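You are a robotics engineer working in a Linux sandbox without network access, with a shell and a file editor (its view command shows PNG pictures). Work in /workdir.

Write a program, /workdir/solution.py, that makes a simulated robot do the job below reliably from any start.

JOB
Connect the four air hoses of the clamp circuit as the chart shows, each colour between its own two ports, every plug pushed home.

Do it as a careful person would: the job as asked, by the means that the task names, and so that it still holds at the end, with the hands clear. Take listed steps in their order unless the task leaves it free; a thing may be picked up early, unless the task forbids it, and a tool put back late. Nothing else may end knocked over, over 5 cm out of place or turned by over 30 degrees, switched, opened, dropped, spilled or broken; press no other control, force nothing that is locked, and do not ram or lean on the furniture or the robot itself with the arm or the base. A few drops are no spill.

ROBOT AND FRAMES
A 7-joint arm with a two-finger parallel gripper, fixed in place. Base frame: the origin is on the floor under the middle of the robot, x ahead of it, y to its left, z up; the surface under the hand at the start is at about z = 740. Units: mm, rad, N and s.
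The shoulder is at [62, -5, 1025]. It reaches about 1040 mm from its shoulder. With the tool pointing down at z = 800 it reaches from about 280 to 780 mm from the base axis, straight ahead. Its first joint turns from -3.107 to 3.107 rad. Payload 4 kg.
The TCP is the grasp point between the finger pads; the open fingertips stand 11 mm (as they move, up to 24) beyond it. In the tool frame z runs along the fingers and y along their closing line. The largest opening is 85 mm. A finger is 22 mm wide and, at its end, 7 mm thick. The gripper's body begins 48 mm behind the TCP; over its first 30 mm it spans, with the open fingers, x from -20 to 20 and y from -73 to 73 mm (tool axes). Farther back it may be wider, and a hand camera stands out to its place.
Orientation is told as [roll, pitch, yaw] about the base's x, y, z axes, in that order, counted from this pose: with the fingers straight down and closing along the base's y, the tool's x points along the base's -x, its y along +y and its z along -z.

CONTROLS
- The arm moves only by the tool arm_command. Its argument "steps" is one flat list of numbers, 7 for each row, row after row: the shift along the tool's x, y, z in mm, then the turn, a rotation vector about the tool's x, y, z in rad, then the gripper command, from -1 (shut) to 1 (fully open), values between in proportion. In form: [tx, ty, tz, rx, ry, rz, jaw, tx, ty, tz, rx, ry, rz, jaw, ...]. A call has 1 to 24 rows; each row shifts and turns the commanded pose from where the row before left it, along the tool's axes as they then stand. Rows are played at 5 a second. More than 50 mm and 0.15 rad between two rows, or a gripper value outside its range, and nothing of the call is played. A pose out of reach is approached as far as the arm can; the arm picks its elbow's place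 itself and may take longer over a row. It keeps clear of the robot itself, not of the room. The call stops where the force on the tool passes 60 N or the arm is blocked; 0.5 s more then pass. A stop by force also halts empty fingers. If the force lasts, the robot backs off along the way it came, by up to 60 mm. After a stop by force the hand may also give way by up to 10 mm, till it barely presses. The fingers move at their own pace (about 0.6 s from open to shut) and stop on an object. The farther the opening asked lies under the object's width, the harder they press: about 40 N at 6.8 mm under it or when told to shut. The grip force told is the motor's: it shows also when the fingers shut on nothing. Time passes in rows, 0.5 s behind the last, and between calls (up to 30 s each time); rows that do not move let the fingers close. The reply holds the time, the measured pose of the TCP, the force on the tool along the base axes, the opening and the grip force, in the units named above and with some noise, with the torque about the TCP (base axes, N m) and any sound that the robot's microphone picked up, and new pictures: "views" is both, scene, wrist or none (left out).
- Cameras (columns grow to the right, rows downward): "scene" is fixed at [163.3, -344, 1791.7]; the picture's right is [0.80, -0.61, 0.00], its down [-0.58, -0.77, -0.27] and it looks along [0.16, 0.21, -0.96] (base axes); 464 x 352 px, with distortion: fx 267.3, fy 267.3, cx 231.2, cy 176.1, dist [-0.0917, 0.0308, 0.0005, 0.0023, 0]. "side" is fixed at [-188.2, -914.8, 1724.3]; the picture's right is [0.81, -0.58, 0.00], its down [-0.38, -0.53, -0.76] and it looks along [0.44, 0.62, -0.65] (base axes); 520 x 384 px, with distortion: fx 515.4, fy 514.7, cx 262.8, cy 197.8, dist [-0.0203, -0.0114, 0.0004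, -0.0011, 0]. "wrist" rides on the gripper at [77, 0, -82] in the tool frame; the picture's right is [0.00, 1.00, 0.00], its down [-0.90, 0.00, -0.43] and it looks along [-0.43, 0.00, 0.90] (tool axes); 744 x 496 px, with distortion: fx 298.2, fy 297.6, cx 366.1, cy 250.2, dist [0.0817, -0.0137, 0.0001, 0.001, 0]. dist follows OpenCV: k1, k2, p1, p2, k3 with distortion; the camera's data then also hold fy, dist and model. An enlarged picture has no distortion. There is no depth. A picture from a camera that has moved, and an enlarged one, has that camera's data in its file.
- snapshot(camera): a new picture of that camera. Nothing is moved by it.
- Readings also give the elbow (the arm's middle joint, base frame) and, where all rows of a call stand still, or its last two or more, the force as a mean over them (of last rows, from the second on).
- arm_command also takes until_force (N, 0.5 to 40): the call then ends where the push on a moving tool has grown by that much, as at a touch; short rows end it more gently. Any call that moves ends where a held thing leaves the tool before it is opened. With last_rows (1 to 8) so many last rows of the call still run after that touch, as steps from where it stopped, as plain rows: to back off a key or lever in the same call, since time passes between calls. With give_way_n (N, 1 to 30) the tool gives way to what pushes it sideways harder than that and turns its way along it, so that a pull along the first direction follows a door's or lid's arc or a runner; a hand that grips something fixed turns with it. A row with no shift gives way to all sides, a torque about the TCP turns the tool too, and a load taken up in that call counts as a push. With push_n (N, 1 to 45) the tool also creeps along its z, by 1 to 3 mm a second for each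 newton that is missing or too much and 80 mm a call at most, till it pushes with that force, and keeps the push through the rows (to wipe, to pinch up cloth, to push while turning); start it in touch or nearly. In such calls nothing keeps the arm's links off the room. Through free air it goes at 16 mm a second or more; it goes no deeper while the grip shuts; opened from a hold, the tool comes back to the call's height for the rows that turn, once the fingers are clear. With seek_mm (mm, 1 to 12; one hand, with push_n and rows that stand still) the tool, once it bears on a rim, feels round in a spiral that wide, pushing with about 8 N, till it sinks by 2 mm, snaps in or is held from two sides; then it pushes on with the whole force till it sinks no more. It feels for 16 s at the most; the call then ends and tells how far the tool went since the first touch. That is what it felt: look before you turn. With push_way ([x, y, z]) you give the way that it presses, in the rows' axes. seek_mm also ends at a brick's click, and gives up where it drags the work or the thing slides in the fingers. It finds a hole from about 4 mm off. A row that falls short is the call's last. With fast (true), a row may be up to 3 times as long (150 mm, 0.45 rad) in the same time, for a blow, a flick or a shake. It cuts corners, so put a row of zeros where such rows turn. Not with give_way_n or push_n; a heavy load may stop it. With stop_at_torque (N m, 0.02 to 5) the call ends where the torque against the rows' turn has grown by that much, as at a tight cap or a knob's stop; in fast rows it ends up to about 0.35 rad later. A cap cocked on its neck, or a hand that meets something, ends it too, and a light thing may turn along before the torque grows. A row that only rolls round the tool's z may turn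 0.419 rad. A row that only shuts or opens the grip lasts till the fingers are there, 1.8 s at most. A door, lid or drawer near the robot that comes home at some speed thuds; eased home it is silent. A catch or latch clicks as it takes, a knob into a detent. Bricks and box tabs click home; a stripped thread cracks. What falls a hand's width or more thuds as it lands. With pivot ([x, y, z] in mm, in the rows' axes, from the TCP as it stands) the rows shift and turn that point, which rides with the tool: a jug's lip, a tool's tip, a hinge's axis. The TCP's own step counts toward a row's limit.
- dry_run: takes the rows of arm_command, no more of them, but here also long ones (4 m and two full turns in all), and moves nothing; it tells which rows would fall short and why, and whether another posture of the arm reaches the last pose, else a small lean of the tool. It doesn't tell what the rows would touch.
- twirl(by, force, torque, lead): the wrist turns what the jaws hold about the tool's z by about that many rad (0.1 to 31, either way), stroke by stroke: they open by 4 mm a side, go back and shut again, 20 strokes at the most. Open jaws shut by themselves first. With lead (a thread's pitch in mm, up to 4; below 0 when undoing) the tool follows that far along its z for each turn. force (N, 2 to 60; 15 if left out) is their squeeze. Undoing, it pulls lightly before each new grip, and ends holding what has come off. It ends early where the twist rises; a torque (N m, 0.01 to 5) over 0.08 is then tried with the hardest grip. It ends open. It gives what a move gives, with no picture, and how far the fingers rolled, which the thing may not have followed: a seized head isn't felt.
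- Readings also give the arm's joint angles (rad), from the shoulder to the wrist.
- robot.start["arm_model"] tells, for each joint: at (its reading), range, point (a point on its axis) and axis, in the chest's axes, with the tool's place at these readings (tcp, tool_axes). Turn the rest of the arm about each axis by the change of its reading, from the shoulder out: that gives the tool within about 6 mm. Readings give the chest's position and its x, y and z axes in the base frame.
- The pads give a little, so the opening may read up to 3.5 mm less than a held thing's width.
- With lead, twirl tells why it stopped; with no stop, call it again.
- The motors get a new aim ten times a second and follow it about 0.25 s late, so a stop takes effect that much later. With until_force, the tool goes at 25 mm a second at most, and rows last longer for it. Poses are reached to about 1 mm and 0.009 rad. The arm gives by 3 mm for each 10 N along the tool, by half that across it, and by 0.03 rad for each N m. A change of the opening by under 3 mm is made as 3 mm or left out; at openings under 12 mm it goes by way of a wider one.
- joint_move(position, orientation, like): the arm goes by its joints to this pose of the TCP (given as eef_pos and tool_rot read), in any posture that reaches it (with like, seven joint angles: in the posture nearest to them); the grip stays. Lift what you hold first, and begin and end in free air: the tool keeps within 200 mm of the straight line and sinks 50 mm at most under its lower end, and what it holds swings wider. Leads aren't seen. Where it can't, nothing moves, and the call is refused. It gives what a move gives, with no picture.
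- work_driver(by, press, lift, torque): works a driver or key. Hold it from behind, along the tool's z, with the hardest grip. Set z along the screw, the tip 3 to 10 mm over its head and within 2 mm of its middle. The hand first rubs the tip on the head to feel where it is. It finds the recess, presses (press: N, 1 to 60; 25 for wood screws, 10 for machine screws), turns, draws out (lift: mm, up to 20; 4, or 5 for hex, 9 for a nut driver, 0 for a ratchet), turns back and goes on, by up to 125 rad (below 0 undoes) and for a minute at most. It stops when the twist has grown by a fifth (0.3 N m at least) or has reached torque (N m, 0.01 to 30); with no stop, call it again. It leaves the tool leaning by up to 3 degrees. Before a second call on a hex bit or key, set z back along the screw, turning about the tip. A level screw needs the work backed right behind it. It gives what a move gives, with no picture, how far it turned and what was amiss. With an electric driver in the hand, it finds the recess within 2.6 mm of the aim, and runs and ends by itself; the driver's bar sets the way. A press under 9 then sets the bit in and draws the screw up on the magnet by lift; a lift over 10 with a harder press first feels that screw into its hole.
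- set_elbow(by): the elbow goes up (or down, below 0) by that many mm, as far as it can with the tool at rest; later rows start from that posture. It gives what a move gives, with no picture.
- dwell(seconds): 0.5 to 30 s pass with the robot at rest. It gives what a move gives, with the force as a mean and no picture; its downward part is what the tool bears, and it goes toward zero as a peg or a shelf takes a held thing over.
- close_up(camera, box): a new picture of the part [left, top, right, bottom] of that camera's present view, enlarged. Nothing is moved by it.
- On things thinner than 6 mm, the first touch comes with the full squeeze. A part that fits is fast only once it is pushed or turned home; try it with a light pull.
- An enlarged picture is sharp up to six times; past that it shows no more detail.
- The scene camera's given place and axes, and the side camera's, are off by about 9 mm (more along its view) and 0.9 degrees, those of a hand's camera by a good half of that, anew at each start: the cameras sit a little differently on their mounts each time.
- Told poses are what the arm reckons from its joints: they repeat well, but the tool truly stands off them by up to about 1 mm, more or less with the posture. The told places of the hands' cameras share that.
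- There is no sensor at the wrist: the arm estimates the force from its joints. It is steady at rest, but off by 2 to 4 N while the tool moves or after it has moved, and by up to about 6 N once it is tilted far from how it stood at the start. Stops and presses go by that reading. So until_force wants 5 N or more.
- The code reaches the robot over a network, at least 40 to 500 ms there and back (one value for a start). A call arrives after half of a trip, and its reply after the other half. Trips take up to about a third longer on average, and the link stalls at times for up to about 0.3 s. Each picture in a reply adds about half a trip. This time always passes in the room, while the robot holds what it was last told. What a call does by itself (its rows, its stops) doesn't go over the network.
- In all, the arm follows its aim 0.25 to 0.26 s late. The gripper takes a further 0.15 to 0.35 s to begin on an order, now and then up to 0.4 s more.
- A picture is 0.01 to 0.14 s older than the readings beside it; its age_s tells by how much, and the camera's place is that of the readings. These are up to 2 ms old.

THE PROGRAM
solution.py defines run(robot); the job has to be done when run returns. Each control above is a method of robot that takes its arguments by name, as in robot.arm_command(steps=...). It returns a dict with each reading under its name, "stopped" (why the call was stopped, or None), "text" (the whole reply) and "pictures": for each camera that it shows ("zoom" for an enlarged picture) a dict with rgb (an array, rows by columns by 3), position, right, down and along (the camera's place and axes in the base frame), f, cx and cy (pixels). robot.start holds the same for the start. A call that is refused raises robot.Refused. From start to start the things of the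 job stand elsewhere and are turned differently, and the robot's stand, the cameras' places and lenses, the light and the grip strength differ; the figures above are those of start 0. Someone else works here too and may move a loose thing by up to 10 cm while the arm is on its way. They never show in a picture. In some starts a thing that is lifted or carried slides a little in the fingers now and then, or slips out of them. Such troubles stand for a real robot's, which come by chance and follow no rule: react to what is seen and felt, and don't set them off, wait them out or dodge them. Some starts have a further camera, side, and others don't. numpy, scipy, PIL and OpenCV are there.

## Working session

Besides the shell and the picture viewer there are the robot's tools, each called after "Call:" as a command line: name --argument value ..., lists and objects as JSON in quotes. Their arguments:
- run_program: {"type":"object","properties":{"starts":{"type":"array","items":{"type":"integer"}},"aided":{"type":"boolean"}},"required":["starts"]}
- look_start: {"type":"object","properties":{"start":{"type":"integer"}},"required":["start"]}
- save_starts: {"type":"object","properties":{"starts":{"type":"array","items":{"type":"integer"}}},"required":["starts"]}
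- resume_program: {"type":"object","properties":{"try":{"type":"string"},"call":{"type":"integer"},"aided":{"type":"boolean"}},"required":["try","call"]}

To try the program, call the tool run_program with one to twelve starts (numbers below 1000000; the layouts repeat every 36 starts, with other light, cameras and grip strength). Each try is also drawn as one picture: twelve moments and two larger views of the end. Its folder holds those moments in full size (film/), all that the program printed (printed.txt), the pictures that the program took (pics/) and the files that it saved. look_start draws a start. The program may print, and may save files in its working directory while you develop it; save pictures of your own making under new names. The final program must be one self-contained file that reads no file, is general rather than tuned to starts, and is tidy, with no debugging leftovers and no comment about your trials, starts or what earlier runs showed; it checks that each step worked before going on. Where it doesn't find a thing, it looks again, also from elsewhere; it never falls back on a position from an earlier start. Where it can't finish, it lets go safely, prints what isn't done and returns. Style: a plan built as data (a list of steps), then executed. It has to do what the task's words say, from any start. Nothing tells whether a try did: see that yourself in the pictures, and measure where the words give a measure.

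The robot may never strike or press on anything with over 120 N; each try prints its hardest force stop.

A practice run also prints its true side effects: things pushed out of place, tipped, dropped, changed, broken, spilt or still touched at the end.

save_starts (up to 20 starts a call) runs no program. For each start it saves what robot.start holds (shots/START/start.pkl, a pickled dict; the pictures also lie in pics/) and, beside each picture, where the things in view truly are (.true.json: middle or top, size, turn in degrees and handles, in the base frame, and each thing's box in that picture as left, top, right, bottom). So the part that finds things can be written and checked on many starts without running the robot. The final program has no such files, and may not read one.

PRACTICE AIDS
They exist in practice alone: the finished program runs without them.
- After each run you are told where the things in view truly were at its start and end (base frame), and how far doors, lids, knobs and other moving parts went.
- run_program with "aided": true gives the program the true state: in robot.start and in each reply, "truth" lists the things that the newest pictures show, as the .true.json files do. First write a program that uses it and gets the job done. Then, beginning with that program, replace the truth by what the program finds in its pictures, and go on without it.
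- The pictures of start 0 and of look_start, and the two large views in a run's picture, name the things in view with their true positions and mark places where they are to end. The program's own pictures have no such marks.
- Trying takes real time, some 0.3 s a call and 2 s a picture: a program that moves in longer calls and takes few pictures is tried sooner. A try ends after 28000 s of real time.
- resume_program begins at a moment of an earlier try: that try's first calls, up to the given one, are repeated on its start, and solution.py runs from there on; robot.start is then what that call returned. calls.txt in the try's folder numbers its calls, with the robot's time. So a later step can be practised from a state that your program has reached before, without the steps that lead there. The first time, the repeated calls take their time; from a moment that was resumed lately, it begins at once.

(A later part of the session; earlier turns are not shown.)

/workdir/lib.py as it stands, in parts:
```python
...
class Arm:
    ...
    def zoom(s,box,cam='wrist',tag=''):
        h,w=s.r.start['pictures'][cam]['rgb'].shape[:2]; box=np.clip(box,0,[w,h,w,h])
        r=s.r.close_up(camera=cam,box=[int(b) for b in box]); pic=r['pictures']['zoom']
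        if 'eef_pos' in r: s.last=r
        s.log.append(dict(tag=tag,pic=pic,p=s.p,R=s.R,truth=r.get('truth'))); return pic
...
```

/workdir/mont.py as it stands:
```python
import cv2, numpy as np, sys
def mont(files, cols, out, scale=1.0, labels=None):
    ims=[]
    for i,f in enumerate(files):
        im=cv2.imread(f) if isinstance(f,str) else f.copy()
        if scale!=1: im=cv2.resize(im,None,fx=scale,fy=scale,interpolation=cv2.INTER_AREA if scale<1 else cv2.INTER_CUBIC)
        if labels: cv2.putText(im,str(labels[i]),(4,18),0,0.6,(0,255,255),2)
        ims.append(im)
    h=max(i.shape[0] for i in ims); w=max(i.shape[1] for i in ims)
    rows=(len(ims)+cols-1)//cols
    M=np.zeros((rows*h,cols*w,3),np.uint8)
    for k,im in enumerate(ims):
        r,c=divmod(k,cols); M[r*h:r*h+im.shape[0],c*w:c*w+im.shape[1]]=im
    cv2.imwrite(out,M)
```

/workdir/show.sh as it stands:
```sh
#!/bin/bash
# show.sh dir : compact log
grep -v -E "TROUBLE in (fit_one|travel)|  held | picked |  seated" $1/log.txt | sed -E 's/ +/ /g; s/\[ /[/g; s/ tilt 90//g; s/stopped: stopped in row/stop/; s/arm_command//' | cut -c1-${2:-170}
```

```bash
cd /workdir; ./show.sh runs/016_start14 150; ./show.sh runs/016_start1 150 | sed -n 2,14p; python3 -c "
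from mont import mont
import glob
ims=[]
for r in ('016_start6','016_start14','016_start1'):
    fs=sorted(glob.glob('runs/%s/pics/*zoom.png'%r)); ims+=[fs[-2] if r!='016_start14' else fs[-3], fs[-1]]
mont(ims,2,'v/a.png',0.85)"
```

```text
#17 47s True board [488.1 -99.7 741.1] -0.0 fix [4. 2.6 6.7] {'red': array([-32., 258.]), 'yellow': array([-91., -334.]), 'green': array([106., 240.])
#23 63s locate yellow ['[-53.6 -316.7 7.5] h116 t0 err [0.8 0.9 1.6]', '[-129. -353.5 7.5] h116 t0 err [0.4 0.2 1.6]'] others 0 cloud 46
#23 63s pick [-129. -353.5 7.5] h116 t0 lean 90 cost 0.29 roll 0.00 [-1.2 0.9 -0.5 1.5 0.5 0.9 2.6]
#36 99s laid at [-105. -330. 26.1]
#42 113s locate yellow ['[-72.8 -330.8 7.5] h61 t0 err [0. -0.2 1.6]', '[-105. -328.7 7.5] h28 t0 err [0.4 0.3 1.6]'] others 0 cloud 82
#42 113s pick [-105. -328.7 7.5] h28 t0 lean 35 cost 0.58 roll 0.00 [-1.4 1.1 0. 1.4 -1. 1.2 2.5]
#55 145s seat yellow OUT az 45 [0. 0.9 0.4 1.3 0.2 1.3 1. ]
#67 159s press True depth 12.6 peak 20
#79 184s locate yellow ['[-85.2 -299.5 7.5] h-91 t0 err [-0.2 0.3 1.6]'] others 0 cloud 39
#79 184s pick [-85.2 -299.5 7.5] h-91 t0 lean 45 cost 0.52 roll 0.00 [-0.8 0.9 -0.5 2.1 1.9 1.1 -2.8]
#89 209s seat yellow PUSH az -104 [-1.2 1.3 -1.1 1.1 0.3 1.4 -1.4]
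#102 225s press True depth 13.2 peak 23
#111 246s locate blue ['[108.6 -308.8 7.5] h104 t0 err [0.3 -0. 1.6]', '[190.4 -290.2 7.5] h103 t0 err [0.1 0.5 1.6]'] others 0 cloud 49
#111 246s pick [108.6 -308.8 7.5] h104 t0 lean 90 cost 0.15 roll 0.00 [-0.7 1.2 0. 0.8 -0. 1.2 2.5]
#125 282s laid at [5. -330. 26.1]
#132 298s locate blue ['[4.7 -328.7 7.5] h21 t0 err [0.2 0.2 0.6] tilt 89', '[20.3 -386.6 7.5] h35 t0 err [0.6 0.6 1.6]'] others 0 cloud 138
#132 298s pick [4.7 -328.7 7.5] h21 t0 lean 35 cost 0.15 roll 0.00 [-1.2 1.1 0. 1.4 -1.2 1.1 2.5]
#146 336s seat blue AIR az 120 [0.6 0.5 0.1 2. 0.9 0.8 0.9]
#158 351s press True depth 13.0 peak 23
#167 367s locate blue ['[-75.3 193.6 11.4] h139 t-23 err [0.7 0.9 -0.1] tilt 67'] others 2 cloud 99
#167 367s pick [-75.3 193.6 11.4] h139 t-23 lean 45 cost 0.10 roll 0.00 [0. 0.8 0. 1.9 -0.4 0.8 2.7]
#178 393s seat blue P az 104 [0.9 0.7 0.8 2.1 0.6 0.6 1.1]
#193 411s press True depth 12.7 peak 26
#204 434s locate green ['[65.5 243.7 7.5] h-95 t0 err [0.5 0.5 1.6]', '[148.9 236.3 7.5] h-95 t0 err [-0.1 0.1 1.6]'] others 1 cloud 125
#204 434s pick [148.9 236.3 7.5] h-95 t0 lean 45 cost 0.59 roll 0.00 [0.7 1.4 0.5 0.6 0.2 1.6 -2.2]
#216 469s seat green PULL az -180 [-0.7 0.6 0.2 2. -1.7 0.7 -0.8]
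 #219 TROUBLE in look_at_held the plug is not seen between the fingers
 #219 TROUBLE in seat the plug is not seen between the fingers
#226 493s laid at [150.2 247.2 26.8]
#237 516s locate green ['[154.7 293.7 7.5] h-147 t0 err [0.6 0.2 1.6]', '[151.9 232.6 11.2] h-126 t-20 err [0.2 -0.2 0.8] tilt 68'] others 1 cloud 158
#237 516s pick [151.9 232.6 11.2] h-126 t-20 lean 45 cost 0.69 roll -0.24 [0.7 1.3 0.9 0.8 -0.4 1.5 -2.5]
#250 551s seat green PULL az -180 [-0.3 0.7 0.7 2. -1.8 1. -0.9]
 #253 TROUBLE in look_at_held the plug is not seen between the fingers
 #253 TROUBLE in seat the plug is not seen between the fingers
#259 574s laid at [151.2 239.6 32.6]
#268 593s locate green ['[154.8 235.8 7.5] h-134 t0 err [0.8 0. -0.4] tilt 80', '[193. 261.9 7.5] h132 t0 err [1.1 0.3 1.6]'] others 2 cloud 186
#268 593s pick [154.8 235.8 7.5] h-134 t0 lean 90 cost 0.15 roll 0.00 [0.2 1. 0. 1.2 -0. 0.9 -2.6]
 #280  {'until_force': 8} stop 5: the force on the tool changed by as much as was aske [] [674.1, 200.6, 779.4] F [-0.3, -0.5, 0.7] w 14.8
#282 628s laid at [185. 300. 26.1]
#289 645s locate green ['[200.9 314.5 7.5] h-10 t0 err [0.5 0.5 -1.4] tilt 79', '[174.9 298.3 7.5] h-92 t0 err [-0.1 0.1 0.6] tilt 91'] others 0 cloud
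#289 645s pick [200.9 314.5 7.5] h-10 t0 lean 90 cost 0.26 roll 0.00 [0.3 1.1 0. 0.9 -0. 1.1 -0.5]
#302 676s laid at [185. 255. 26.1]
#311 697s locate green ['[176.9 270.9 7.5] h15 t0 err [0.5 0.6 0.6]', '[163.2 301. 7.5] h-54 t0 err [0.1 0. -0.4] tilt 96'] others 0 cloud 166
#311 697s pick [163.2 301. 7.5] h-54 t0 lean 45 cost 1.59 roll 0.00 [0.9 1.2 0.5 1.3 0.5 0.9 -2. ]
#323 730s seat green PULL az -179 [-0.7 0.6 0.2 2. -1.7 0.7 -0.8]
 #326 TROUBLE in look_at_held the plug is not seen between the fingers
 #326 TROUBLE in seat the plug is not seen between the fingers
#333 756s laid at [156.1 309.5 26.7]
#343 778s locate green ['[162.2 360. 9.3] h-3 t-14 err [0.8 0.3 0. ] tilt 71', '[167.5 304.5 7.5] h-59 t0 err [0.4 0.5 0.6]'] others 1 cloud 134
#343 778s pick [167.5 304.5 7.5] h-59 t0 lean 45 cost 0.69 roll 0.00 [0.9 1.2 0.5 1.1 0.4 1. -2. ]
#356 817s seat green PULL az -180 [-0.7 0.6 0.1 2. -1.7 0.6 -0.8]
 #359 TROUBLE in look_at_held the plug is not seen between the fingers
 #359 TROUBLE in seat the plug is not seen between the fingers
#366 843s laid at [161.6 313.7 25.9]
#376 866s locate green ['[165.9 262.5 7.5] h70 t0 err [0.5 1.2 0.6]', '[176.1 312.6 7.5] h-42 t0 err [0.3 -0.2 1.6]'] others 1 cloud 106
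#376 866s pick [165.9 262.5 7.5] h70 t0 lean 45 cost 0.25 roll 0.00 [-0.1 1. 0. 1.6 -1.2 0.8 2.4]
#388 898s seat green PULL az 90 [0.4 0.9 0.8 1.6 0.2 0.6 1.6]
#396 908s press False depth -0.5 peak 15
#408 922s press True depth 12.3 peak 19
#420 953s locate green ['[175.1 -201.6 7.5] h-30 t0 err [0.5 -0.1 1.6]'] others 0 cloud 75
#420 953s pick [175.1 -201.6 7.5] h-30 t0 lean 70 cost 3.40 roll 0.00 [-0.2 1. 0.5 1.4 -0.7 0.5 0.4]
 #424 TROUBLE in pick the plug is no longer where it was
calls 428 cpu 65
#23 69s locate yellow ['[-106.4 -351.2 7.5] h57 t0 err [0.1 0. 0.5]', '[-36.2 -397. 7.5] h57 t0 err [0.4 1. 0.5]'] others 0 cloud 92
#23 69s pick [-106.4 -351.2 7.5] h57 t0 lean 35 cost 0.21 roll 0.00 [-2. 1.3 0. 0.9 -0.7 1.6 2.4]
#36 100s seat yellow OUT az 60 [-0.7 0.9 0.4 1.3 0.3 1.3 1.1]
#50 117s press True depth 13.3 peak 28
#62 142s locate yellow ['[-63.6 -302.3 7.5] h-83 t0 err [-0.5 0.9 0.5]'] others 0 cloud 48
#62 142s pick [-63.6 -302.3 7.5] h-83 t0 lean 45 cost 0.38 roll 0.00 [-1.1 0.9 0. 1.9 1.7 0.7 -2.7]
#72 165s seat yellow PUSH az -106 [-1.7 1.2 -0.9 1. 0. 1.3 -1.4]
#89 185s press True depth 13.3 peak 25
#100 213s locate blue ['[148.7 -236. 7.5] h72 t0 err [-0.1 0.8 0.5]', '[228.6 -261.7 7.5] h73 t0 err [-0.7 1.1 0.5]'] others 0 cloud 149
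#109 234s locate blue ['[149.1 -236.4 7.5] h72 t0 err [-0.1 0.1 0.5]', '[228.8 -261.8 7.5] h73 t0 err [-0.7 1. 0.5]'] others 0 cloud 99
#118 255s locate blue ['[148.9 -236.3 7.5] h72 t0 err [-0.1 0.4 0.5]', '[228.7 -262. 7.5] h69 t0 err [-0.8 0.8 0.5]'] others 0 cloud 99
#127 276s locate blue ['[148.9 -236.2 7.5] h72 t0 err [-0.1 0.5 0.5]', '[228.2 -261.5 7.5] h72 t0 err [-0.8 1.6 0.5]'] others 0 cloud 103
#136 297s locate blue ['[149.1 -236.4 7.5] h71 t0 err [-0.1 0.2 0.5]', '[229.2 -261.9 7.5] h73 t0 err [-0.5 0.6 0.5]'] others 0 cloud 94
```

View /workdir/v/a.png

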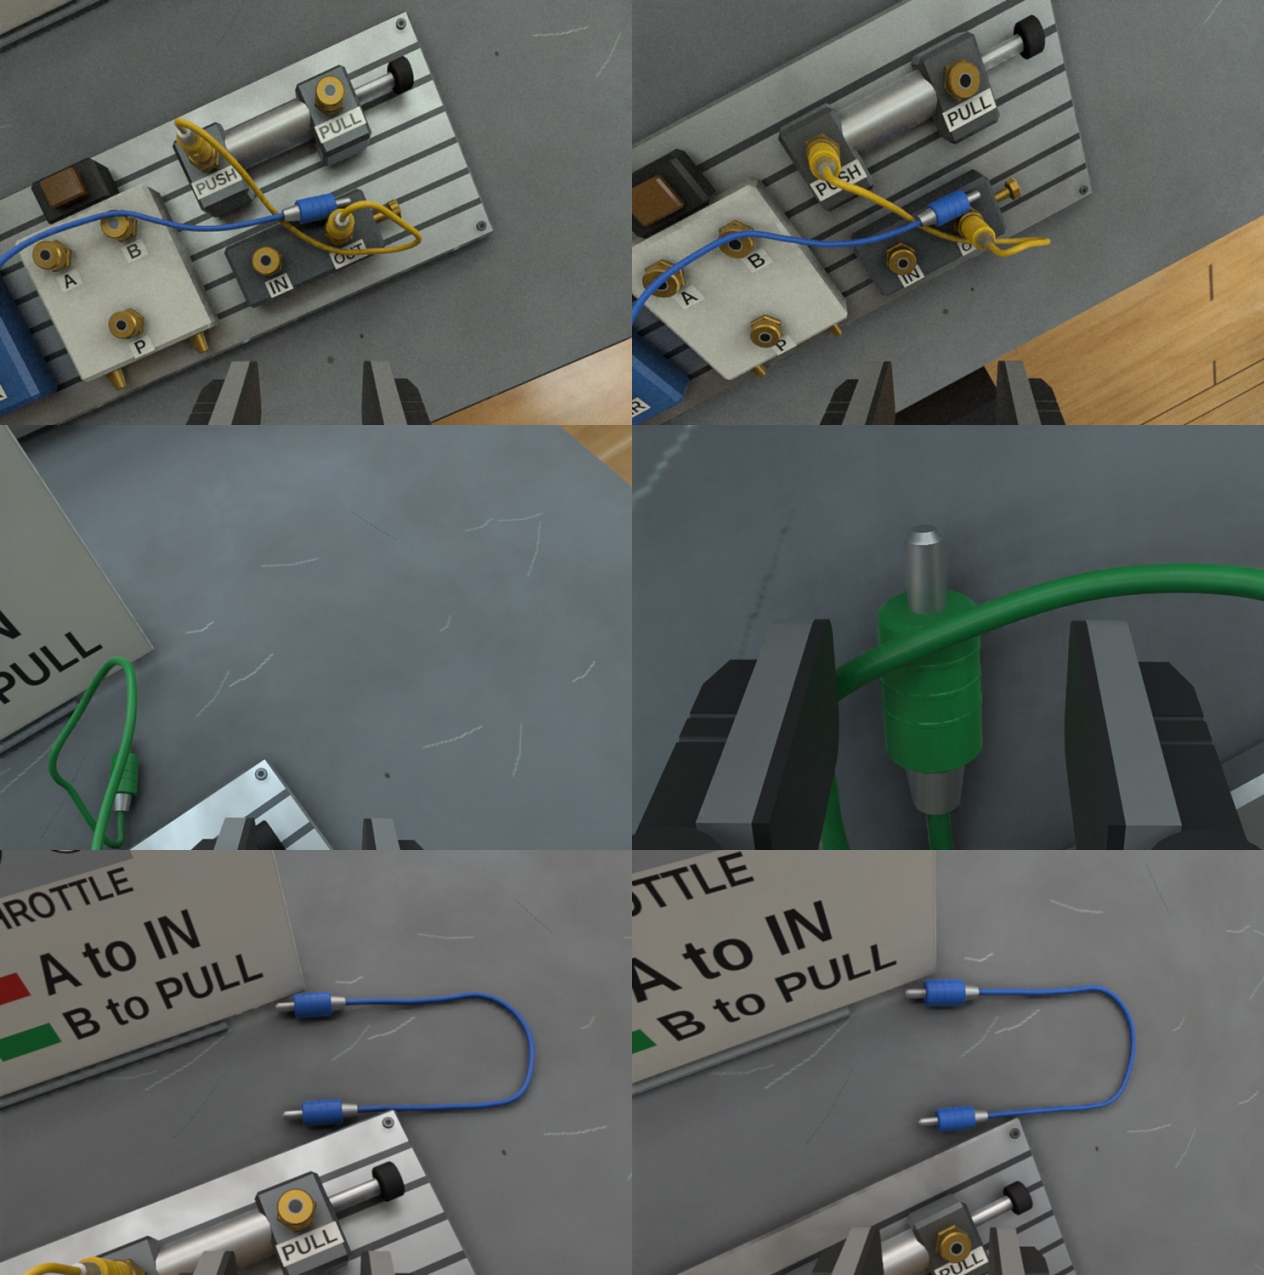

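```bash
cd /workdir; ls; wc -l src/*.py; cat build.sh; cat src/a_base.py
```

```text
build.sh
cal0.pkl
core.py
dv.py
exp_head.py
g2.py
g3.py
geo1.py
k1.py
k2.py
lib.py
lm.py
mont.py
pics
runs
shots
show.sh
solution.py
src
start0
t1.py
t10.py
t11.py
t12.py
t2.py
t3.py
t4.py
t5.py
t6.py
t7.py
t8.py
t9.py
v
  258 src/a_base.py
  120 src/b_board.py
  268 src/c_plugs.py
  125 src/d_room.py
   93 src/dev.py
  107 src/e_arm.py
  253 src/f_plan.py
  359 src/g_job.py
   22 src/x1.py
   38 src/x_survey.py
 1643 total
#!/bin/bash
# build.sh [dev]
cd /workdir
cat src/a_base.py src/b_board.py src/c_plugs.py src/d_room.py src/e_arm.py src/f_plan.py src/g_job.py > core.py
cp core.py solution.py
if [ -n "$1" ]; then cat src/$1.py >> solution.py; fi
python3 -c "import solution"
"""Connect the four air hoses of the clamp circuit.

The hand camera finds the board and is calibrated on its ports. Each plug is then found in two
or more pictures, taken with a leaning hand, stood upright over its port and pushed home.
Units: mm, rad, N. Poses are 4 x 4 matrices in the base frame unless said otherwise.
"""
import copy
import functools
import itertools

import cv2
import numpy as np
from scipy import ndimage
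from scipy.optimize import least_squares
from scipy.spatial.transform import Rotation

# ------------------------------------------------------------------ the parts
# Board frame: origin on the bench under port P, x towards the chart, y to the left, z up.
PORTS = {"AIR": (12, 120), "P": (0, 0), "A": (64, 26), "B": (64, -26),
         "IN": (0, -110), "OUT": (0, -165), "PUSH": (84, -100), "PULL": (84, -195)}
PORT_HEIGHT = 58.0
BENCH_Z = 740.0                       # first guess; measured from the ports
BENCH = ((-175, 490), (-700, 505))
SUPPLY = ((-23, 91), (87, 151), (0, 46))
BRASS_PARTS = [((x - 11, x + 11), (y - 11, y + 11), (44, PORT_HEIGHT)) for x, y in PORTS.values()] + [
    ((-43, -24), (28, 40), (24, 37)), ((-43, -24), (-40, -28), (24, 37)),       # silencers
    ((-9, 7), (-210, -186), (24, 40))]                                          # throttle screw
BLOCKS = BRASS_PARTS + [
    SUPPLY,
    ((-46, 130), (-278, 180), (0, 13)),                                         # plate
    ((43, 86), (99, 143), (44, 58)),                                            # gauge
    ((-26, 87), (-53, 53), (0, 46)), ((86, 120), (-25, 25), (0, 50)),           # valve, its button
    ((-25, 23), (-189, -82), (0, 46)),                                          # throttle
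    ((51, 103), (-211, -81), (0, 46)), ((72, 96), (-254, -210), (18, 42)),      # cylinder, its rod
    ((485, 560), (-700, 505), (0, 90))]                                         # back rail
CHART_FOOT, CHART_TOP, CHART_SPAN = (240, 0), (385, 280), (-262, 162)

# A plug, along its axis from the middle of the coloured sleeve.
SLEEVE_RADIUS, SLEEVE_HALF, STEM_END, FERRULE_END = 7.5, 13.0, 26.0, -23.0
SHOULDER_RADIUS, FERRULE_RADIUS, STEM_LENGTH = 6.7, 5.0, STEM_END - SLEEVE_HALF
HUES = {"red": 2.5, "yellow": 44.5, "green": 135.0, "blue": 219.5}

UP = np.array([0.0, 0.0, 1.0])
TOOL_DOWN = np.diag([-1.0, 1.0, -1.0])


class Trouble(Exception):
    """A step did not work; the message says how."""


# ------------------------------------------------------------------ geometry
def unit(v):
    v = np.asarray(v, float)
    return v / np.maximum(np.linalg.norm(v, axis=-1, keepdims=True), 1e-12)


def heading(angle):
    return np.array([np.cos(angle), np.sin(angle), 0.0])


def wrap(angle):
    return (angle + np.pi) % (2 * np.pi) - np.pi


def turn(vector):
    return Rotation.from_rotvec(vector).as_matrix()


def turn_of(matrix):
    return Rotation.from_matrix(matrix).as_rotvec()


def pose(axes=np.eye(3), place=(0, 0, 0)):
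    T = np.eye(4)
    T[:3, :3], T[:3, 3] = axes, place
    return T


def inverse(T):
    return pose(T[:3, :3].T, -T[:3, :3].T @ T[:3, 3])


def carried(T, points):
    return np.asarray(points, float) @ T[:3, :3].T + T[:3, 3]


def shifted(T, by):
    return pose(T[:3, :3], T[:3, 3] + by)


def across(axis, hint=UP):
    """The unit vector square to the axis that is nearest to the hint."""
    rest = hint - axis * (hint @ axis)
    return unit(rest) if np.linalg.norm(rest) > 1e-6 else across(axis, np.roll(hint, 1))


def between(A, B, shares):
    """Poses on the straight way from A to B."""
    shares = np.asarray(shares, float)[:, None]
    T = np.tile(np.eye(4), (len(shares), 1, 1))
    T[:, :3, :3] = A[:3, :3] @ turn(shares * turn_of(A[:3, :3].T @ B[:3, :3]))
    T[:, :3, 3] = A[:3, 3] + shares * (B[:3, 3] - A[:3, 3])
    return T


def gap(A, B):
    """Distance and angle between two poses."""
    return np.linalg.norm(B[:3, 3] - A[:3, 3]), np.linalg.norm(turn_of(A[:3, :3].T @ B[:3, :3]))


def cut_up(way, stride, angle):
    """A list of poses, cut into steps of at most this stride and angle (the first left out)."""
    steps = []
    for A, B in zip(way, way[1:]):
        far, turned = gap(A, B)
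        n = max(1, int(np.ceil(max(far / stride, turned / angle))))
        steps.extend(between(A, B, np.arange(1, n + 1) / n))
    return np.array(steps)


def tool_pose(reading):
    return pose(Rotation.from_euler("xyz", reading["tool_rot"]).as_matrix() @ TOOL_DOWN,
                reading["eef_pos"])


class Kinematics:
    """The arm's joints, for many postures at once."""

    def __init__(self, start):
        model = start["arm_model"]
        chest = pose(np.array(start["chest axes"], float).T, start["chest position"])
        self.at = np.array(model["at"])
        self.low, self.high = np.array(model["range"]).T
        self.points = carried(chest, model["point"])
        self.axes = unit(np.array(model["axis"]) @ chest[:3, :3].T)
        self.tool = chest @ pose(turn(turn_of(np.array(model["tool_axes"]).T)), model["tcp"])
        self.cross = np.cross(np.eye(3), self.axes[:, None, :])

    def forward(self, q):
        """Tool poses, joint places and joint axes."""
        R, t = np.tile(np.eye(3), (len(q), 1, 1)), np.zeros((len(q), 3))
        places, axes = np.empty((2, len(q), 7, 3))
        for i, K in enumerate(self.cross):
            places[:, i], axes[:, i] = R @ self.points[i] + t, R @ self.axes[i]
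            d = (q[:, i] - self.at[i])[:, None, None]
            R = R @ (np.eye(3) + np.sin(d) * K + (1 - np.cos(d)) * (K @ K))
            t = places[:, i] - R @ self.points[i]
        T = np.tile(np.eye(4), (len(q), 1, 1))
        T[:, :3, :3], T[:, :3, 3] = R @ self.tool[:3, :3], R @ self.tool[:3, 3] + t
        return T, places, axes

    def _step(self, q, goal, swivel=None):
        T, places, axes = self.forward(q)
        error = np.hstack([(goal[:, :3, 3] - T[:, :3, 3]) / 300,
                           turn_of(goal[:, :3, :3] @ T[:, :3, :3].transpose(0, 2, 1))])
        Jt = np.concatenate([np.cross(axes, T[:, None, :3, 3] - places) / 300, axes], axis=2)
        if swivel is not None:
            Jt[:, 2] = 0
        J = Jt.transpose(0, 2, 1)
        dq = (Jt @ np.linalg.solve(J @ Jt + 2e-4 * np.eye(6), error[..., None]))[..., 0]
        dq *= np.minimum(1, 0.5 / np.abs(dq).max(axis=1, keepdims=True).clip(1e-9))
        return q + dq, np.linalg.norm(error, axis=1)

    def margin(self, q):
        """How far the postures are from the joints' ends, a stretched elbow or wrist and the robot's back."""
        ends = np.minimum(q - self.low, self.high - q).min(axis=-1)
        return np.min([ends, q[..., 3] - 0.25, q[..., 5] - 0.2, 2.5 - np.abs(q[..., 0])], axis=0)

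    def solve(self, goals, swivel):
        """Elbow-up postures with the third joint at swivel, and their margins (below 0: none)."""
        wrist = goals[:, :3, 3] - 310 * goals[:, :3, 2] - self.points[0]
        q = np.tile([0.0, 0.7, 0.0, 1.4, 0.0, 1.0, 0.0], (len(goals), 1))
        q[:, 0], q[:, 2] = np.arctan2(wrist[:, 1], wrist[:, 0]), swivel
        T = self.forward(q)[0]
        q[:, 6] = -np.arctan2(np.sum(goals[:, :3, 0] * T[:, :3, 1], axis=1),
                              np.sum(goals[:, :3, 0] * T[:, :3, 0], axis=1))
        for _ in range(22):
            q, error = self._step(q, goals, swivel)
        q = wrap(q)
        return q, np.where((error < 2e-3) & (q[:, 1] > -0.5), self.margin(q), -1.0)

    def follow(self, q, ways):
        """Postures along ways (n, steps, 4, 4) as rows would move the arm, and their margins."""
        trail, margin = [], self.margin(q)
        for goal in ways.transpose(1, 0, 2, 3):
            before = q
            for _ in range(3):
                q, error = self._step(q, goal)
            jerky = (error > 5e-3) | (np.abs(q - before).max(axis=1) > 0.7)
            margin = np.minimum(margin, np.where(jerky, -1.0, self.margin(q)))
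            trail.append(q)
        return np.stack(trail, axis=1), margin


# ------------------------------------------------------------------ pictures
class View:
    """One picture with its camera; fix is the camera's true pose in its told frame."""

    def __init__(self, picture, fix=np.eye(4)):
        self.rgb = np.asarray(picture["rgb"], np.float32)
        axes = np.stack([picture["right"], picture["down"], picture["along"]], axis=1)
        self.told = pose(turn(turn_of(axes)), picture["position"])
        self.camera = self.told @ fix
        self.f = np.array([picture["f"], picture.get("fy", picture["f"])])
        self.middle = np.array([picture["cx"], picture["cy"]])
        self.dist = np.array(picture.get("dist", np.zeros(5)), float)
        self.size = np.array(self.rgb.shape[1::-1])

    @property
    def eye(self):
        return self.camera[:3, 3]

    def depth(self, points):
        return (np.asarray(points) - self.eye) @ self.camera[:3, 2]

    def pixels(self, points, camera=None):
        local = carried(inverse(self.camera if camera is None else camera), points)
        x, y = np.moveaxis(local[..., :2] / local[..., 2:].clip(1.0), -1, 0).clip(-2, 2)
        k1, k2, p1, p2, k3 = self.dist
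        r2 = x * x + y * y
        bend = 1 + r2 * (k1 + r2 * (k2 + r2 * k3))
        return np.stack([x * bend + 2 * p1 * x * y + p2 * (r2 + 2 * x * x),
                         y * bend + p1 * (r2 + 2 * y * y) + 2 * p2 * x * y], -1) * self.f + self.middle

    def rays(self, pixels):
        K = np.array([[self.f[0], 0, self.middle[0]], [0, self.f[1], self.middle[1]], [0, 0, 1]])
        flat = cv2.undistortPoints(np.asarray(pixels, float).reshape(-1, 1, 2), K, self.dist)[:, 0]
        return unit(np.c_[flat, np.ones(len(flat))] @ self.camera[:3, :3].T)

    def at_height(self, pixels, z):
        rays = self.rays(pixels)
        return self.eye + rays * ((z - self.eye[2]) / rays[:, 2])[:, None]

    def shows(self, pixels, rim=2):
        return np.all((pixels >= rim) & (pixels <= self.size - 1 - rim), axis=-1)


def sample(image, pixels):
    """The image's values at these pixels, interpolated; 0 outside."""
    flat = np.asarray(pixels, np.float32).reshape(-1, 2)
    grid = np.pad(flat, ((0, -len(flat) % 512), (0, 0))).reshape(-1, 512, 2)
    values = cv2.remap(image, grid, None, cv2.INTER_LINEAR)
    return values.reshape(-1, *image.shape[2:])[:len(flat)].reshape(*np.shape(pixels)[:-1], *image.shape[2:])


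def balanced(rgb):
    """The picture without its colour cast, judged by its grey parts."""
    few = rgb[::4, ::4].reshape(-1, 3)
    few = few[(few.min(axis=1) > 25) & (few.max(axis=1) < 245)]
    gain = np.ones(3, np.float32)
    for spread in (0.3, 0.15):
        even = few * gain
        grey = few[np.ptp(even, axis=1) < spread * even.max(axis=1)]
        if len(grey) > 100:
            gain = np.median(grey.mean(axis=1, keepdims=True) / grey, axis=0)
    return rgb * gain.astype(np.float32)
```

```bash
cd /workdir; cat src/b_board.py; cat src/c_plugs.py
```

```text
# ------------------------------------------------------------------ finding the board
def brass(view):
    """How brass-coloured each pixel is, from 0 to 1."""
    r, g, b = cv2.split(balanced(view.rgb))
    return ((np.minimum(r, 1.3 * g) - b) / (r + 20) / 0.45).clip(0, 1).astype(np.float32)


def ring_response(flat, grain):
    """Where a level map with this many mm a pixel shows a brass ring round a bore."""
    span = np.arange(-int(17 / grain), int(17 / grain) + 1) * grain
    x, y = np.meshgrid(span, span)
    radius = np.hypot(x, y)

    def mean(zone):
        return cv2.filter2D(flat, -1, (zone / zone.sum()).astype(np.float32))

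    ring = (radius > 4.8) & (radius < 8.0)
    weakest = np.min([mean(ring & (side > 0)) for side in (x, -x, y, -y)], axis=0)
    return weakest - mean(radius < 3.2), mean((radius > 14) & (radius < 17))


def level_grid(middle, half, grain):
    span = np.arange(-half, half + grain / 2, grain)
    x, y = np.meshgrid(span, span)
    return np.stack([x, y, 0 * x], axis=-1) + middle


def ring_places(view, z):
    """Places at height z where the picture shows something like a port."""
    grid = level_grid(np.r_[view.eye[:2], z], 520, 1.0)
    bore, around = ring_response(sample(brass(view), view.pixels(grid)), 1.0)
    score = bore - 0.5 * around
    peaks = (score == ndimage.maximum_filter(score, 15)) & (score > 0.12)
    return grid[peaks][np.argsort(-score[peaks])[:40], :2]


def match_board(places):
    """The board's pose that puts most ports on these places, and how many those are."""
    model = np.array([complex(*xy) for xy in PORTS.values()])
    seen = places[:, 0] + 1j * places[:, 1]
    best = (0, 0, None)
    for i, j in itertools.combinations(range(len(model)), 2):
        factors = (seen[None] - seen[:, None]) / (model[j] - model[i])
        for k, m in zip(*np.nonzero(np.abs(np.abs(factors) - 1) < 0.12)):
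            off = np.abs((seen[k] + factors[k, m] * (model - model[i]))[:, None] - seen)
            hit = off.min(axis=1) < 6
            found = (hit.sum(), -off.min(axis=1)[hit].sum(), (model[hit], seen[off.argmin(axis=1)[hit]]))
            best = max(best, found, key=lambda f: f[:2])
    if best[0] < 2:
        return None, 0
    return board_pose(*best[2], BENCH_Z), best[0]


def board_pose(model, seen, z):
    """The level pose that takes model points to seen ones (both complex)."""
    angle = np.angle(np.sum((seen - seen.mean()) * np.conj(model - model.mean())))
    origin = seen.mean() - np.exp(1j * angle) * model.mean()
    return pose(turn(angle * UP), [origin.real, origin.imag, z])


def bore_pixel(view, tint, port, within):
    """The pixel of the bore's middle within so many mm of this port, or None."""
    grain = 0.25
    grid = level_grid(port, within + 10, grain)
    pixels = view.pixels(grid)
    if not view.shows(view.pixels(level_grid(port, 8, 8))).all() or unit(view.eye - port)[2] < 0.3:
        return None
    flat = sample(tint, pixels)
    score = ring_response(flat, grain)[0] * (np.linalg.norm(grid - port, axis=-1) <= within)
    if score.max() < 0.3:
        return None
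    middle = grid[np.unravel_index(score.argmax(), score.shape)]
    for _ in range(3):
        radius = np.linalg.norm(grid - middle, axis=-1)
        rim, bore = np.median(flat[(radius > 5) & (radius < 7.5)]), np.median(flat[radius < 2.5])
        weight = ((0.75 * rim + 0.25 * bore - flat) / (0.5 * (rim - bore) + 1e-6)).clip(0, 1) * (radius < 6)
        if not 25 < weight.sum() * grain ** 2 < 85:
            return None
        middle = np.tensordot(weight, grid, 2) / weight.sum()
    return view.pixels(middle)


def calibrate(views, board):
    """The hand camera's error, the board's pose and the ports' places from several views."""
    names = list(PORTS)
    model = np.array([(*PORTS[name], PORT_HEIGHT) for name in names], float)
    tints = [brass(view) for view in views]

    def unpack(x):
        placed = board @ pose(turn(x[9] * UP), x[6:9])
        return pose(turn(x[3:6]), x[:3]), placed, carried(placed, model + x[10:].reshape(-1, 3))

    x = np.zeros(10 + model.size)
    for within in (20, 8, 3):
        fix, _, ports = unpack(x)
        sightings = []
        for view, tint in zip(views, tints):
            view.camera = view.told @ fix
            found = [(i, bore_pixel(view, tint, port, within)) for i, port in enumerate(ports)]
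            found = [(i, pixel) for i, pixel in found if pixel is not None]
            if found:
                sightings.append((view, [i for i, _ in found], np.array([pixel for _, pixel in found])))
        if len(sightings) < 3:
            return None

        def misses(x):
            fix, _, ports = unpack(x)
            return np.concatenate([(view.pixels(ports[which], view.told @ fix) - pixels).ravel()
                                   for view, which, pixels in sightings]
                                  + [x[:3] / 25, x[3:6] / 0.04, x[10:] / 2])

        fit = least_squares(misses, x, loss="soft_l1", f_scale=0.4, x_scale="jac")
        x = fit.x
    errors = np.abs(fit.fun[:-6 - model.size])
    if len(errors) < 44 or np.median(errors) > 0.5:
        return None
    fix, placed, ports = unpack(x)
    return fix, placed, dict(zip(names, ports))


# ------------------------------------------------------------------ finding plugs and hoses
class Plug:
    """The middle of a plug's sleeve and the axis towards its stem."""

    def __init__(self, middle, axis):
        self.middle, self.axis = np.array(middle, float), unit(axis)

    def at(self, along):
        return self.middle + np.multiply.outer(along, self.axis)

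    def moved(self, T):
        return Plug(carried(T, self.middle), T[:3, :3] @ self.axis)

    def off(self, other):
        return (np.linalg.norm(self.middle - other.middle),
                np.arccos(np.clip(self.axis @ other.axis, -1, 1)))


def corners(box):
    return np.array(list(itertools.product(*box)), float)


def ramp(values, low, high):
    return ((values - low) / (high - low)).clip(0, 1)


class Tint:
    """One hose colour in one view: share (0 to 1) says where it is, strength marks its edges."""

    def __init__(self, view, colour, board):
        self.view = view
        rgb = balanced(view.rgb)
        hue, saturation, value = cv2.split(cv2.cvtColor(cv2.GaussianBlur(rgb, (0, 0), 0.6), cv2.COLOR_RGB2HSV))
        off = (hue - HUES[colour] + 180) % 360 - 180
        if colour == "yellow":
            share = ramp(off, -8, -4) * ramp(off, 22, 14) * ramp(saturation, 0.35, 0.6)
            alike, strict = BRASS_PARTS, ramp(off + 25 * (saturation - 0.72), -3.5, -0.5)
        else:
            share = ramp(np.abs(off), 22, 12) * ramp(saturation, 0.25, 0.5)
            alike, strict = [SUPPLY] * (colour == "blue"), ramp(off + 25 * (saturation - 0.66), -3.5, -0.5)
        doubtful = np.zeros(hue.shape, np.uint8)
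        for box in alike:
            points = carried(board, corners(box))
            if view.depth(points).max() > 10:
                cv2.fillConvexPoly(doubtful, cv2.convexHull(view.pixels(points).round().astype(np.int32)), 1)
        doubtful = cv2.dilate(doubtful, np.ones((5, 5), np.uint8)) > 0
        gate = np.where(doubtful, strict, 1) * ramp(value, 14, 30)
        self.share = (share * gate).astype(np.float32)
        pure = cv2.cvtColor(np.float32([[[HUES[colour], 1, 1]]]), cv2.COLOR_HSV2RGB)[0, 0]
        near = cv2.dilate(self.share, np.ones((5, 5), np.uint8))
        self.strength = ((rgb @ unit(pure - pure.mean())).clip(0) * np.where(doubtful, strict, near)).astype(np.float32)

    def blobs(self, z):
        """The middles of patches that are as thick as a sleeve at about this height."""
        view = self.view
        solid = cv2.morphologyEx((self.share > 0.5).astype(np.uint8), cv2.MORPH_CLOSE, np.ones((2, 2), np.uint8))
        solid = np.roll(solid, (-1, -1), axis=(0, 1))
        thickness = cv2.distanceTransform(solid, cv2.DIST_L2, cv2.DIST_MASK_PRECISE)
        rows, columns = np.nonzero(thickness > 1.5)
        if not len(rows):
            return np.zeros((0, 2))
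        depth = view.depth(view.at_height(np.c_[columns, rows], z))
        core = np.zeros(solid.shape, bool)
        core[rows, columns] = (depth > 0) & (thickness[rows, columns] * depth / view.f[0] > 4.2)
        labels, count = ndimage.label(ndimage.binary_dilation(core, iterations=2))
        return np.array(ndimage.center_of_mass(core, labels, range(1, count + 1))).reshape(-1, 2)[:, ::-1]


def outline(plug, eye):
    """Points on the sleeve's outline as seen from the eye, and points a little outside them."""
    to_eye = eye - plug.middle
    height = to_eye @ plug.axis
    front = across(plug.axis, unit(to_eye))
    side = np.cross(plug.axis, front)
    edge = np.arccos(min(1.0, SLEEVE_RADIUS / max(to_eye @ front, 1e-6)))
    points, outwards = [], []
    for sign in (1, -1):
        spoke = np.cos(edge) * front + sign * np.sin(edge) * side
        points.append(plug.at(np.linspace(-11, 11, 12)) + SLEEVE_RADIUS * spoke)
        outwards.append(np.tile(spoke, (12, 1)))
        angles = np.linspace(-1.15, 1.15, 11)[:, None] + np.pi * (sign * height > SLEEVE_HALF)
        spokes = np.cos(angles) * front + np.sin(angles) * side
        rim = plug.at(sign * (SLEEVE_HALF - 0.15)) + (SLEEVE_RADIUS - 0.45) * spokes
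        normal = unit(np.cross(np.cross(plug.axis, spokes), rim - eye))
        points.append(rim)
        outwards.append(normal * np.sign(np.sum(normal * (rim - plug.middle), axis=1))[:, None])
    return np.concatenate(points), np.concatenate(outwards)


def end_arcs(plug, eye):
    """Points where the colour ends at the front and the back of a gripped sleeve, and their outward directions."""
    front = across(plug.axis, unit(eye - plug.middle))
    side = np.cross(plug.axis, front)

    def arc(along, radius, half):
        y = np.linspace(-half, half, 9)[:, None]
        return plug.at(along) + y * side + np.sqrt(radius ** 2 - y * y) * front

    from_behind = (eye - plug.middle) @ plug.axis < -SLEEVE_HALF
    back = arc(-SLEEVE_HALF, FERRULE_RADIUS if from_behind else SHOULDER_RADIUS, 3.0)
    return np.r_[arc(SLEEVE_HALF, SHOULDER_RADIUS, 4.5), back], np.repeat([plug.axis, -plug.axis], 9, axis=0)


def edges_near(plug, tint, reach, shape=outline):
    """The outline's points, their outward normals, the colour's edge beside each, and which have one."""
    view = tint.view
    points, outwards = shape(plug, view.eye)
    pixels = view.pixels(points)
    normals = unit(view.pixels(points + outwards) - pixels)
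    scale = view.f[0] / max(view.depth(plug.middle), 20.0)
    width = max(1.0, 0.2 * scale)
    steps = np.arange(-max(reach * scale, 2.0), max(reach * scale, 2.0) + 0.1, width / 4)
    line = pixels[:, None] + steps[:, None] * normals[:, None]
    inner, outer = (sample(tint.strength, line + s * width * normals[:, None]) for s in (-1, 1))
    inside, outside = (sample(tint.share, line + s * 2 * width * normals[:, None]) for s in (-1, 1))
    drop = (inner - outer).clip(0) * (inside > 0.5) * (outside < 0.6)
    weight = (drop - 0.7 * drop.max(axis=1, keepdims=True)).clip(0)
    weight *= np.abs(steps - steps[drop.argmax(axis=1)][:, None]) < 1.5 * width
    offset = weight @ steps / weight.sum(axis=1).clip(1e-6)
    found = (drop.max(axis=1) > 3) & view.shows(pixels)
    return points, normals, pixels + offset[:, None] * normals, found, np.abs(offset) / scale


def agreement(plug, tint):
    """The share of the sleeve's outline that lies on the colour's edges."""
    *_, found, off = edges_near(plug, tint, 1.5)
    return np.mean(found & (off < 0.8))


def fit_sleeve(plug, tints, reaches=(4, 2.5, 1.5, 1)):
    """The plug moved onto the colour's edges, and the share of its outline that lies on them."""
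    for reach in reaches:
        seen = [(tint.view, *edges_near(plug, tint, reach)[:4]) for tint in tints]
        if sum(found.sum() for *_, found in seen) < 8:
            return plug, 0.0
        first = across(plug.axis)
        tilts = np.stack([first, np.cross(plug.axis, first)])

        def change(x, plug=plug, tilts=tilts):
            R = turn(x[3:] @ tilts / 13)
            return pose(R, plug.middle + x[:3] - R @ plug.middle)

        def misses(x, plug=plug, seen=seen):
            T = change(x)
            parts = [np.sum((view.pixels(carried(T, points[found])) - edge[found]) * normals[found], axis=1)
                     * view.depth(plug.middle) / view.f[0] for view, points, normals, edge, found in seen]
            return np.concatenate(parts + [x * 0.02])

        plug = plug.moved(change(least_squares(misses, np.zeros(5), loss="cauchy", f_scale=0.15 * reach,
                                               diff_step=1e-4, max_nfev=12).x))
    return plug, np.mean(sorted(agreement(plug, tint) for tint in tints)[-2:])


def best_axis(middle, tints):
    """The direction in which a sleeve about this middle best matches the coloured patches."""
    k = np.arange(300) + 0.5
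    z = k / len(k)
    axes = np.c_[np.sqrt(1 - z * z) * np.cos(2.4 * k), np.sqrt(1 - z * z) * np.sin(2.4 * k), z]
    score = np.zeros(len(axes))
    for tint in tints:
        sight = unit(middle - tint.view.eye)
        plane = np.stack([across(sight), np.cross(sight, across(sight))])
        offsets = level_grid(np.zeros(3), 16, 1.0).reshape(-1, 3)[:, :2] @ plane
        cosine = np.abs(axes @ sight)[:, None]
        side = unit(np.cross(axes, sight))
        room = SLEEVE_RADIUS ** 2 - (side @ offsets.T) ** 2
        length = SLEEVE_HALF * np.sqrt(1 - cosine ** 2) + cosine * np.sqrt(room.clip(0))
        inside = (room > 0) & (np.abs(np.cross(side, sight) @ offsets.T) < length)
        score += inside @ (sample(tint.share, tint.view.pixels(middle + offsets)) - 0.5)
    return axes[score.argmax()]


def hose_behind(plug, tints):
    """How much more hose shows behind the plug than before it, from -1 to 1."""
    along = np.linspace(26, 36, 6)
    votes = []
    for tint in tints:
        side = unit(np.cross(plug.axis, tint.view.eye - plug.middle))
        spread = np.multiply.outer(np.outer(1 + 0.25 * (along - 26), np.linspace(-1, 1, 7)), side)
        ends = [tint.view.pixels(plug.at(sign * along)[:, None] + spread) for sign in (-1, 1)]
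        behind, before = (sample(tint.share, end).max(axis=1).mean() for end in ends)
        votes.append(behind - before)
    return np.mean(votes)


def crossing(eyes, rays):
    """The point nearest to these rays and how far it is from them."""
    squares = np.eye(3) - rays[:, :, None] * rays[:, None, :]
    point = np.linalg.solve(squares.sum(axis=0) + 1e-9 * np.eye(3), np.einsum("nij,nj->i", squares, eyes))
    return point, np.linalg.norm(np.einsum("nij,nj->ni", squares, point - eyes), axis=1).max()


def find_plugs(tints, board):
    """The plugs of one colour that at least two views agree on, best first."""
    bench = board[2, 3]
    rays = [tint.view.rays(blobs) if len(blobs := tint.blobs(bench + 10)) else [] for tint in tints]
    guesses = []
    for i, j in itertools.combinations(range(len(tints)), 2):
        for a, b in itertools.product(rays[i], rays[j]):
            point, miss = crossing(np.array([tints[i].view.eye, tints[j].view.eye]), np.array([a, b]))
            x, y, z = carried(inverse(board), point)
            on_chart = x > CHART_FOOT[0] and CHART_SPAN[0] < y < CHART_SPAN[1]
            if miss < 4 and a @ b < 0.985 and -2 < z < 150 and not on_chart:
                guesses.append((miss, point))
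    plugs, tried = [], []
    for _, point in sorted(guesses, key=lambda guess: guess[0])[:24]:
        if any(np.linalg.norm(point - other) < 4 for other in tried):
            continue
        tried.append(point)
        plug, quality = fit_sleeve(Plug(point, best_axis(point, tints)), tints)
        behind = hose_behind(plug, tints)
        if quality > 0.5 and plug.middle[2] > bench + 4:
            plug = Plug(plug.middle, plug.axis * (1 if behind >= 0 else -1))
            plug.quality, plug.sureness = quality, abs(behind)
            plugs.append(plug)
    kept = []
    for plug in sorted(plugs, key=lambda plug: -plug.quality):
        if all(plug.off(other)[0] > 13 for other in kept):
            kept.append(plug)
    return kept


def hose_points(tints, board):
    """Points that show the colour in every view that has them in sight (three at least)."""
    bench, clouds = board[2, 3], []
    for tint in tints[:2]:
        mask = (tint.share > 0.5).astype(np.uint8)
        thickness = cv2.distanceTransform(mask, cv2.DIST_L2, 3)
        rows, columns = np.nonzero((thickness >= cv2.dilate(thickness, np.ones((3, 3))) - 0.3) & (mask > 0))
        if not len(rows):
            continue
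        pixels = np.c_[columns, rows][::max(1, len(rows) // 1200)]
        low, high = (tint.view.at_height(pixels, bench + z) for z in (1, 150))
        points = low[:, None] + np.linspace(0, 1, 100)[:, None] * (high - low)[:, None]
        votes = np.min([sample(t.share, t.view.pixels(points)) for t in tints], axis=0)
        votes = ndimage.uniform_filter1d(votes, 3, axis=1, mode="nearest") * np.linspace(1, 0.8, 100)
        best = points[np.arange(len(points)), votes.argmax(axis=1)]
        clouds.append(best[votes.max(axis=1) > 0.35])
    cloud = np.concatenate(clouds + [np.zeros((0, 3))])
    return cloud[np.unique(np.round(cloud / 4), axis=0, return_index=True)[1]]


def measure_held(held, tool, tint):
    """The gripped plug in the tool frame from the ends of its sleeve, or None if they are not seen."""
    view = tint.view
    inward = np.cross([0, 1, 0], held.axis)
    spread = np.array([3.0, 1.5, 0.045])          # how far it may have slid along and across, and turned

    def slid(x):
        return Plug(held.middle + x[0] * held.axis + x[1] * inward, held.axis + x[2] * inward)

    x = np.zeros(3)
    for reach in (9, 2):
        _, normals, edges, found, _ = edges_near(slid(x).moved(tool), tint, reach, end_arcs)
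        found = found.reshape(2, -1)
        if found.sum(axis=1).min() < 4:
            return None

        def misses(x):
            points = end_arcs(slid(x).moved(tool), view.eye)[0]
            off = np.sum((view.pixels(points) - edges) * normals, axis=1) * view.depth(points) / view.f[0]
            return np.r_[[np.median(arc[ok]) / 0.1 for arc, ok in zip(off.reshape(2, -1), found)], x / spread]

        fit = least_squares(misses, x, x_scale=spread)
        x = fit.x
    return slid(x) if np.abs(fit.fun[:2]).max() < 6 else None
```

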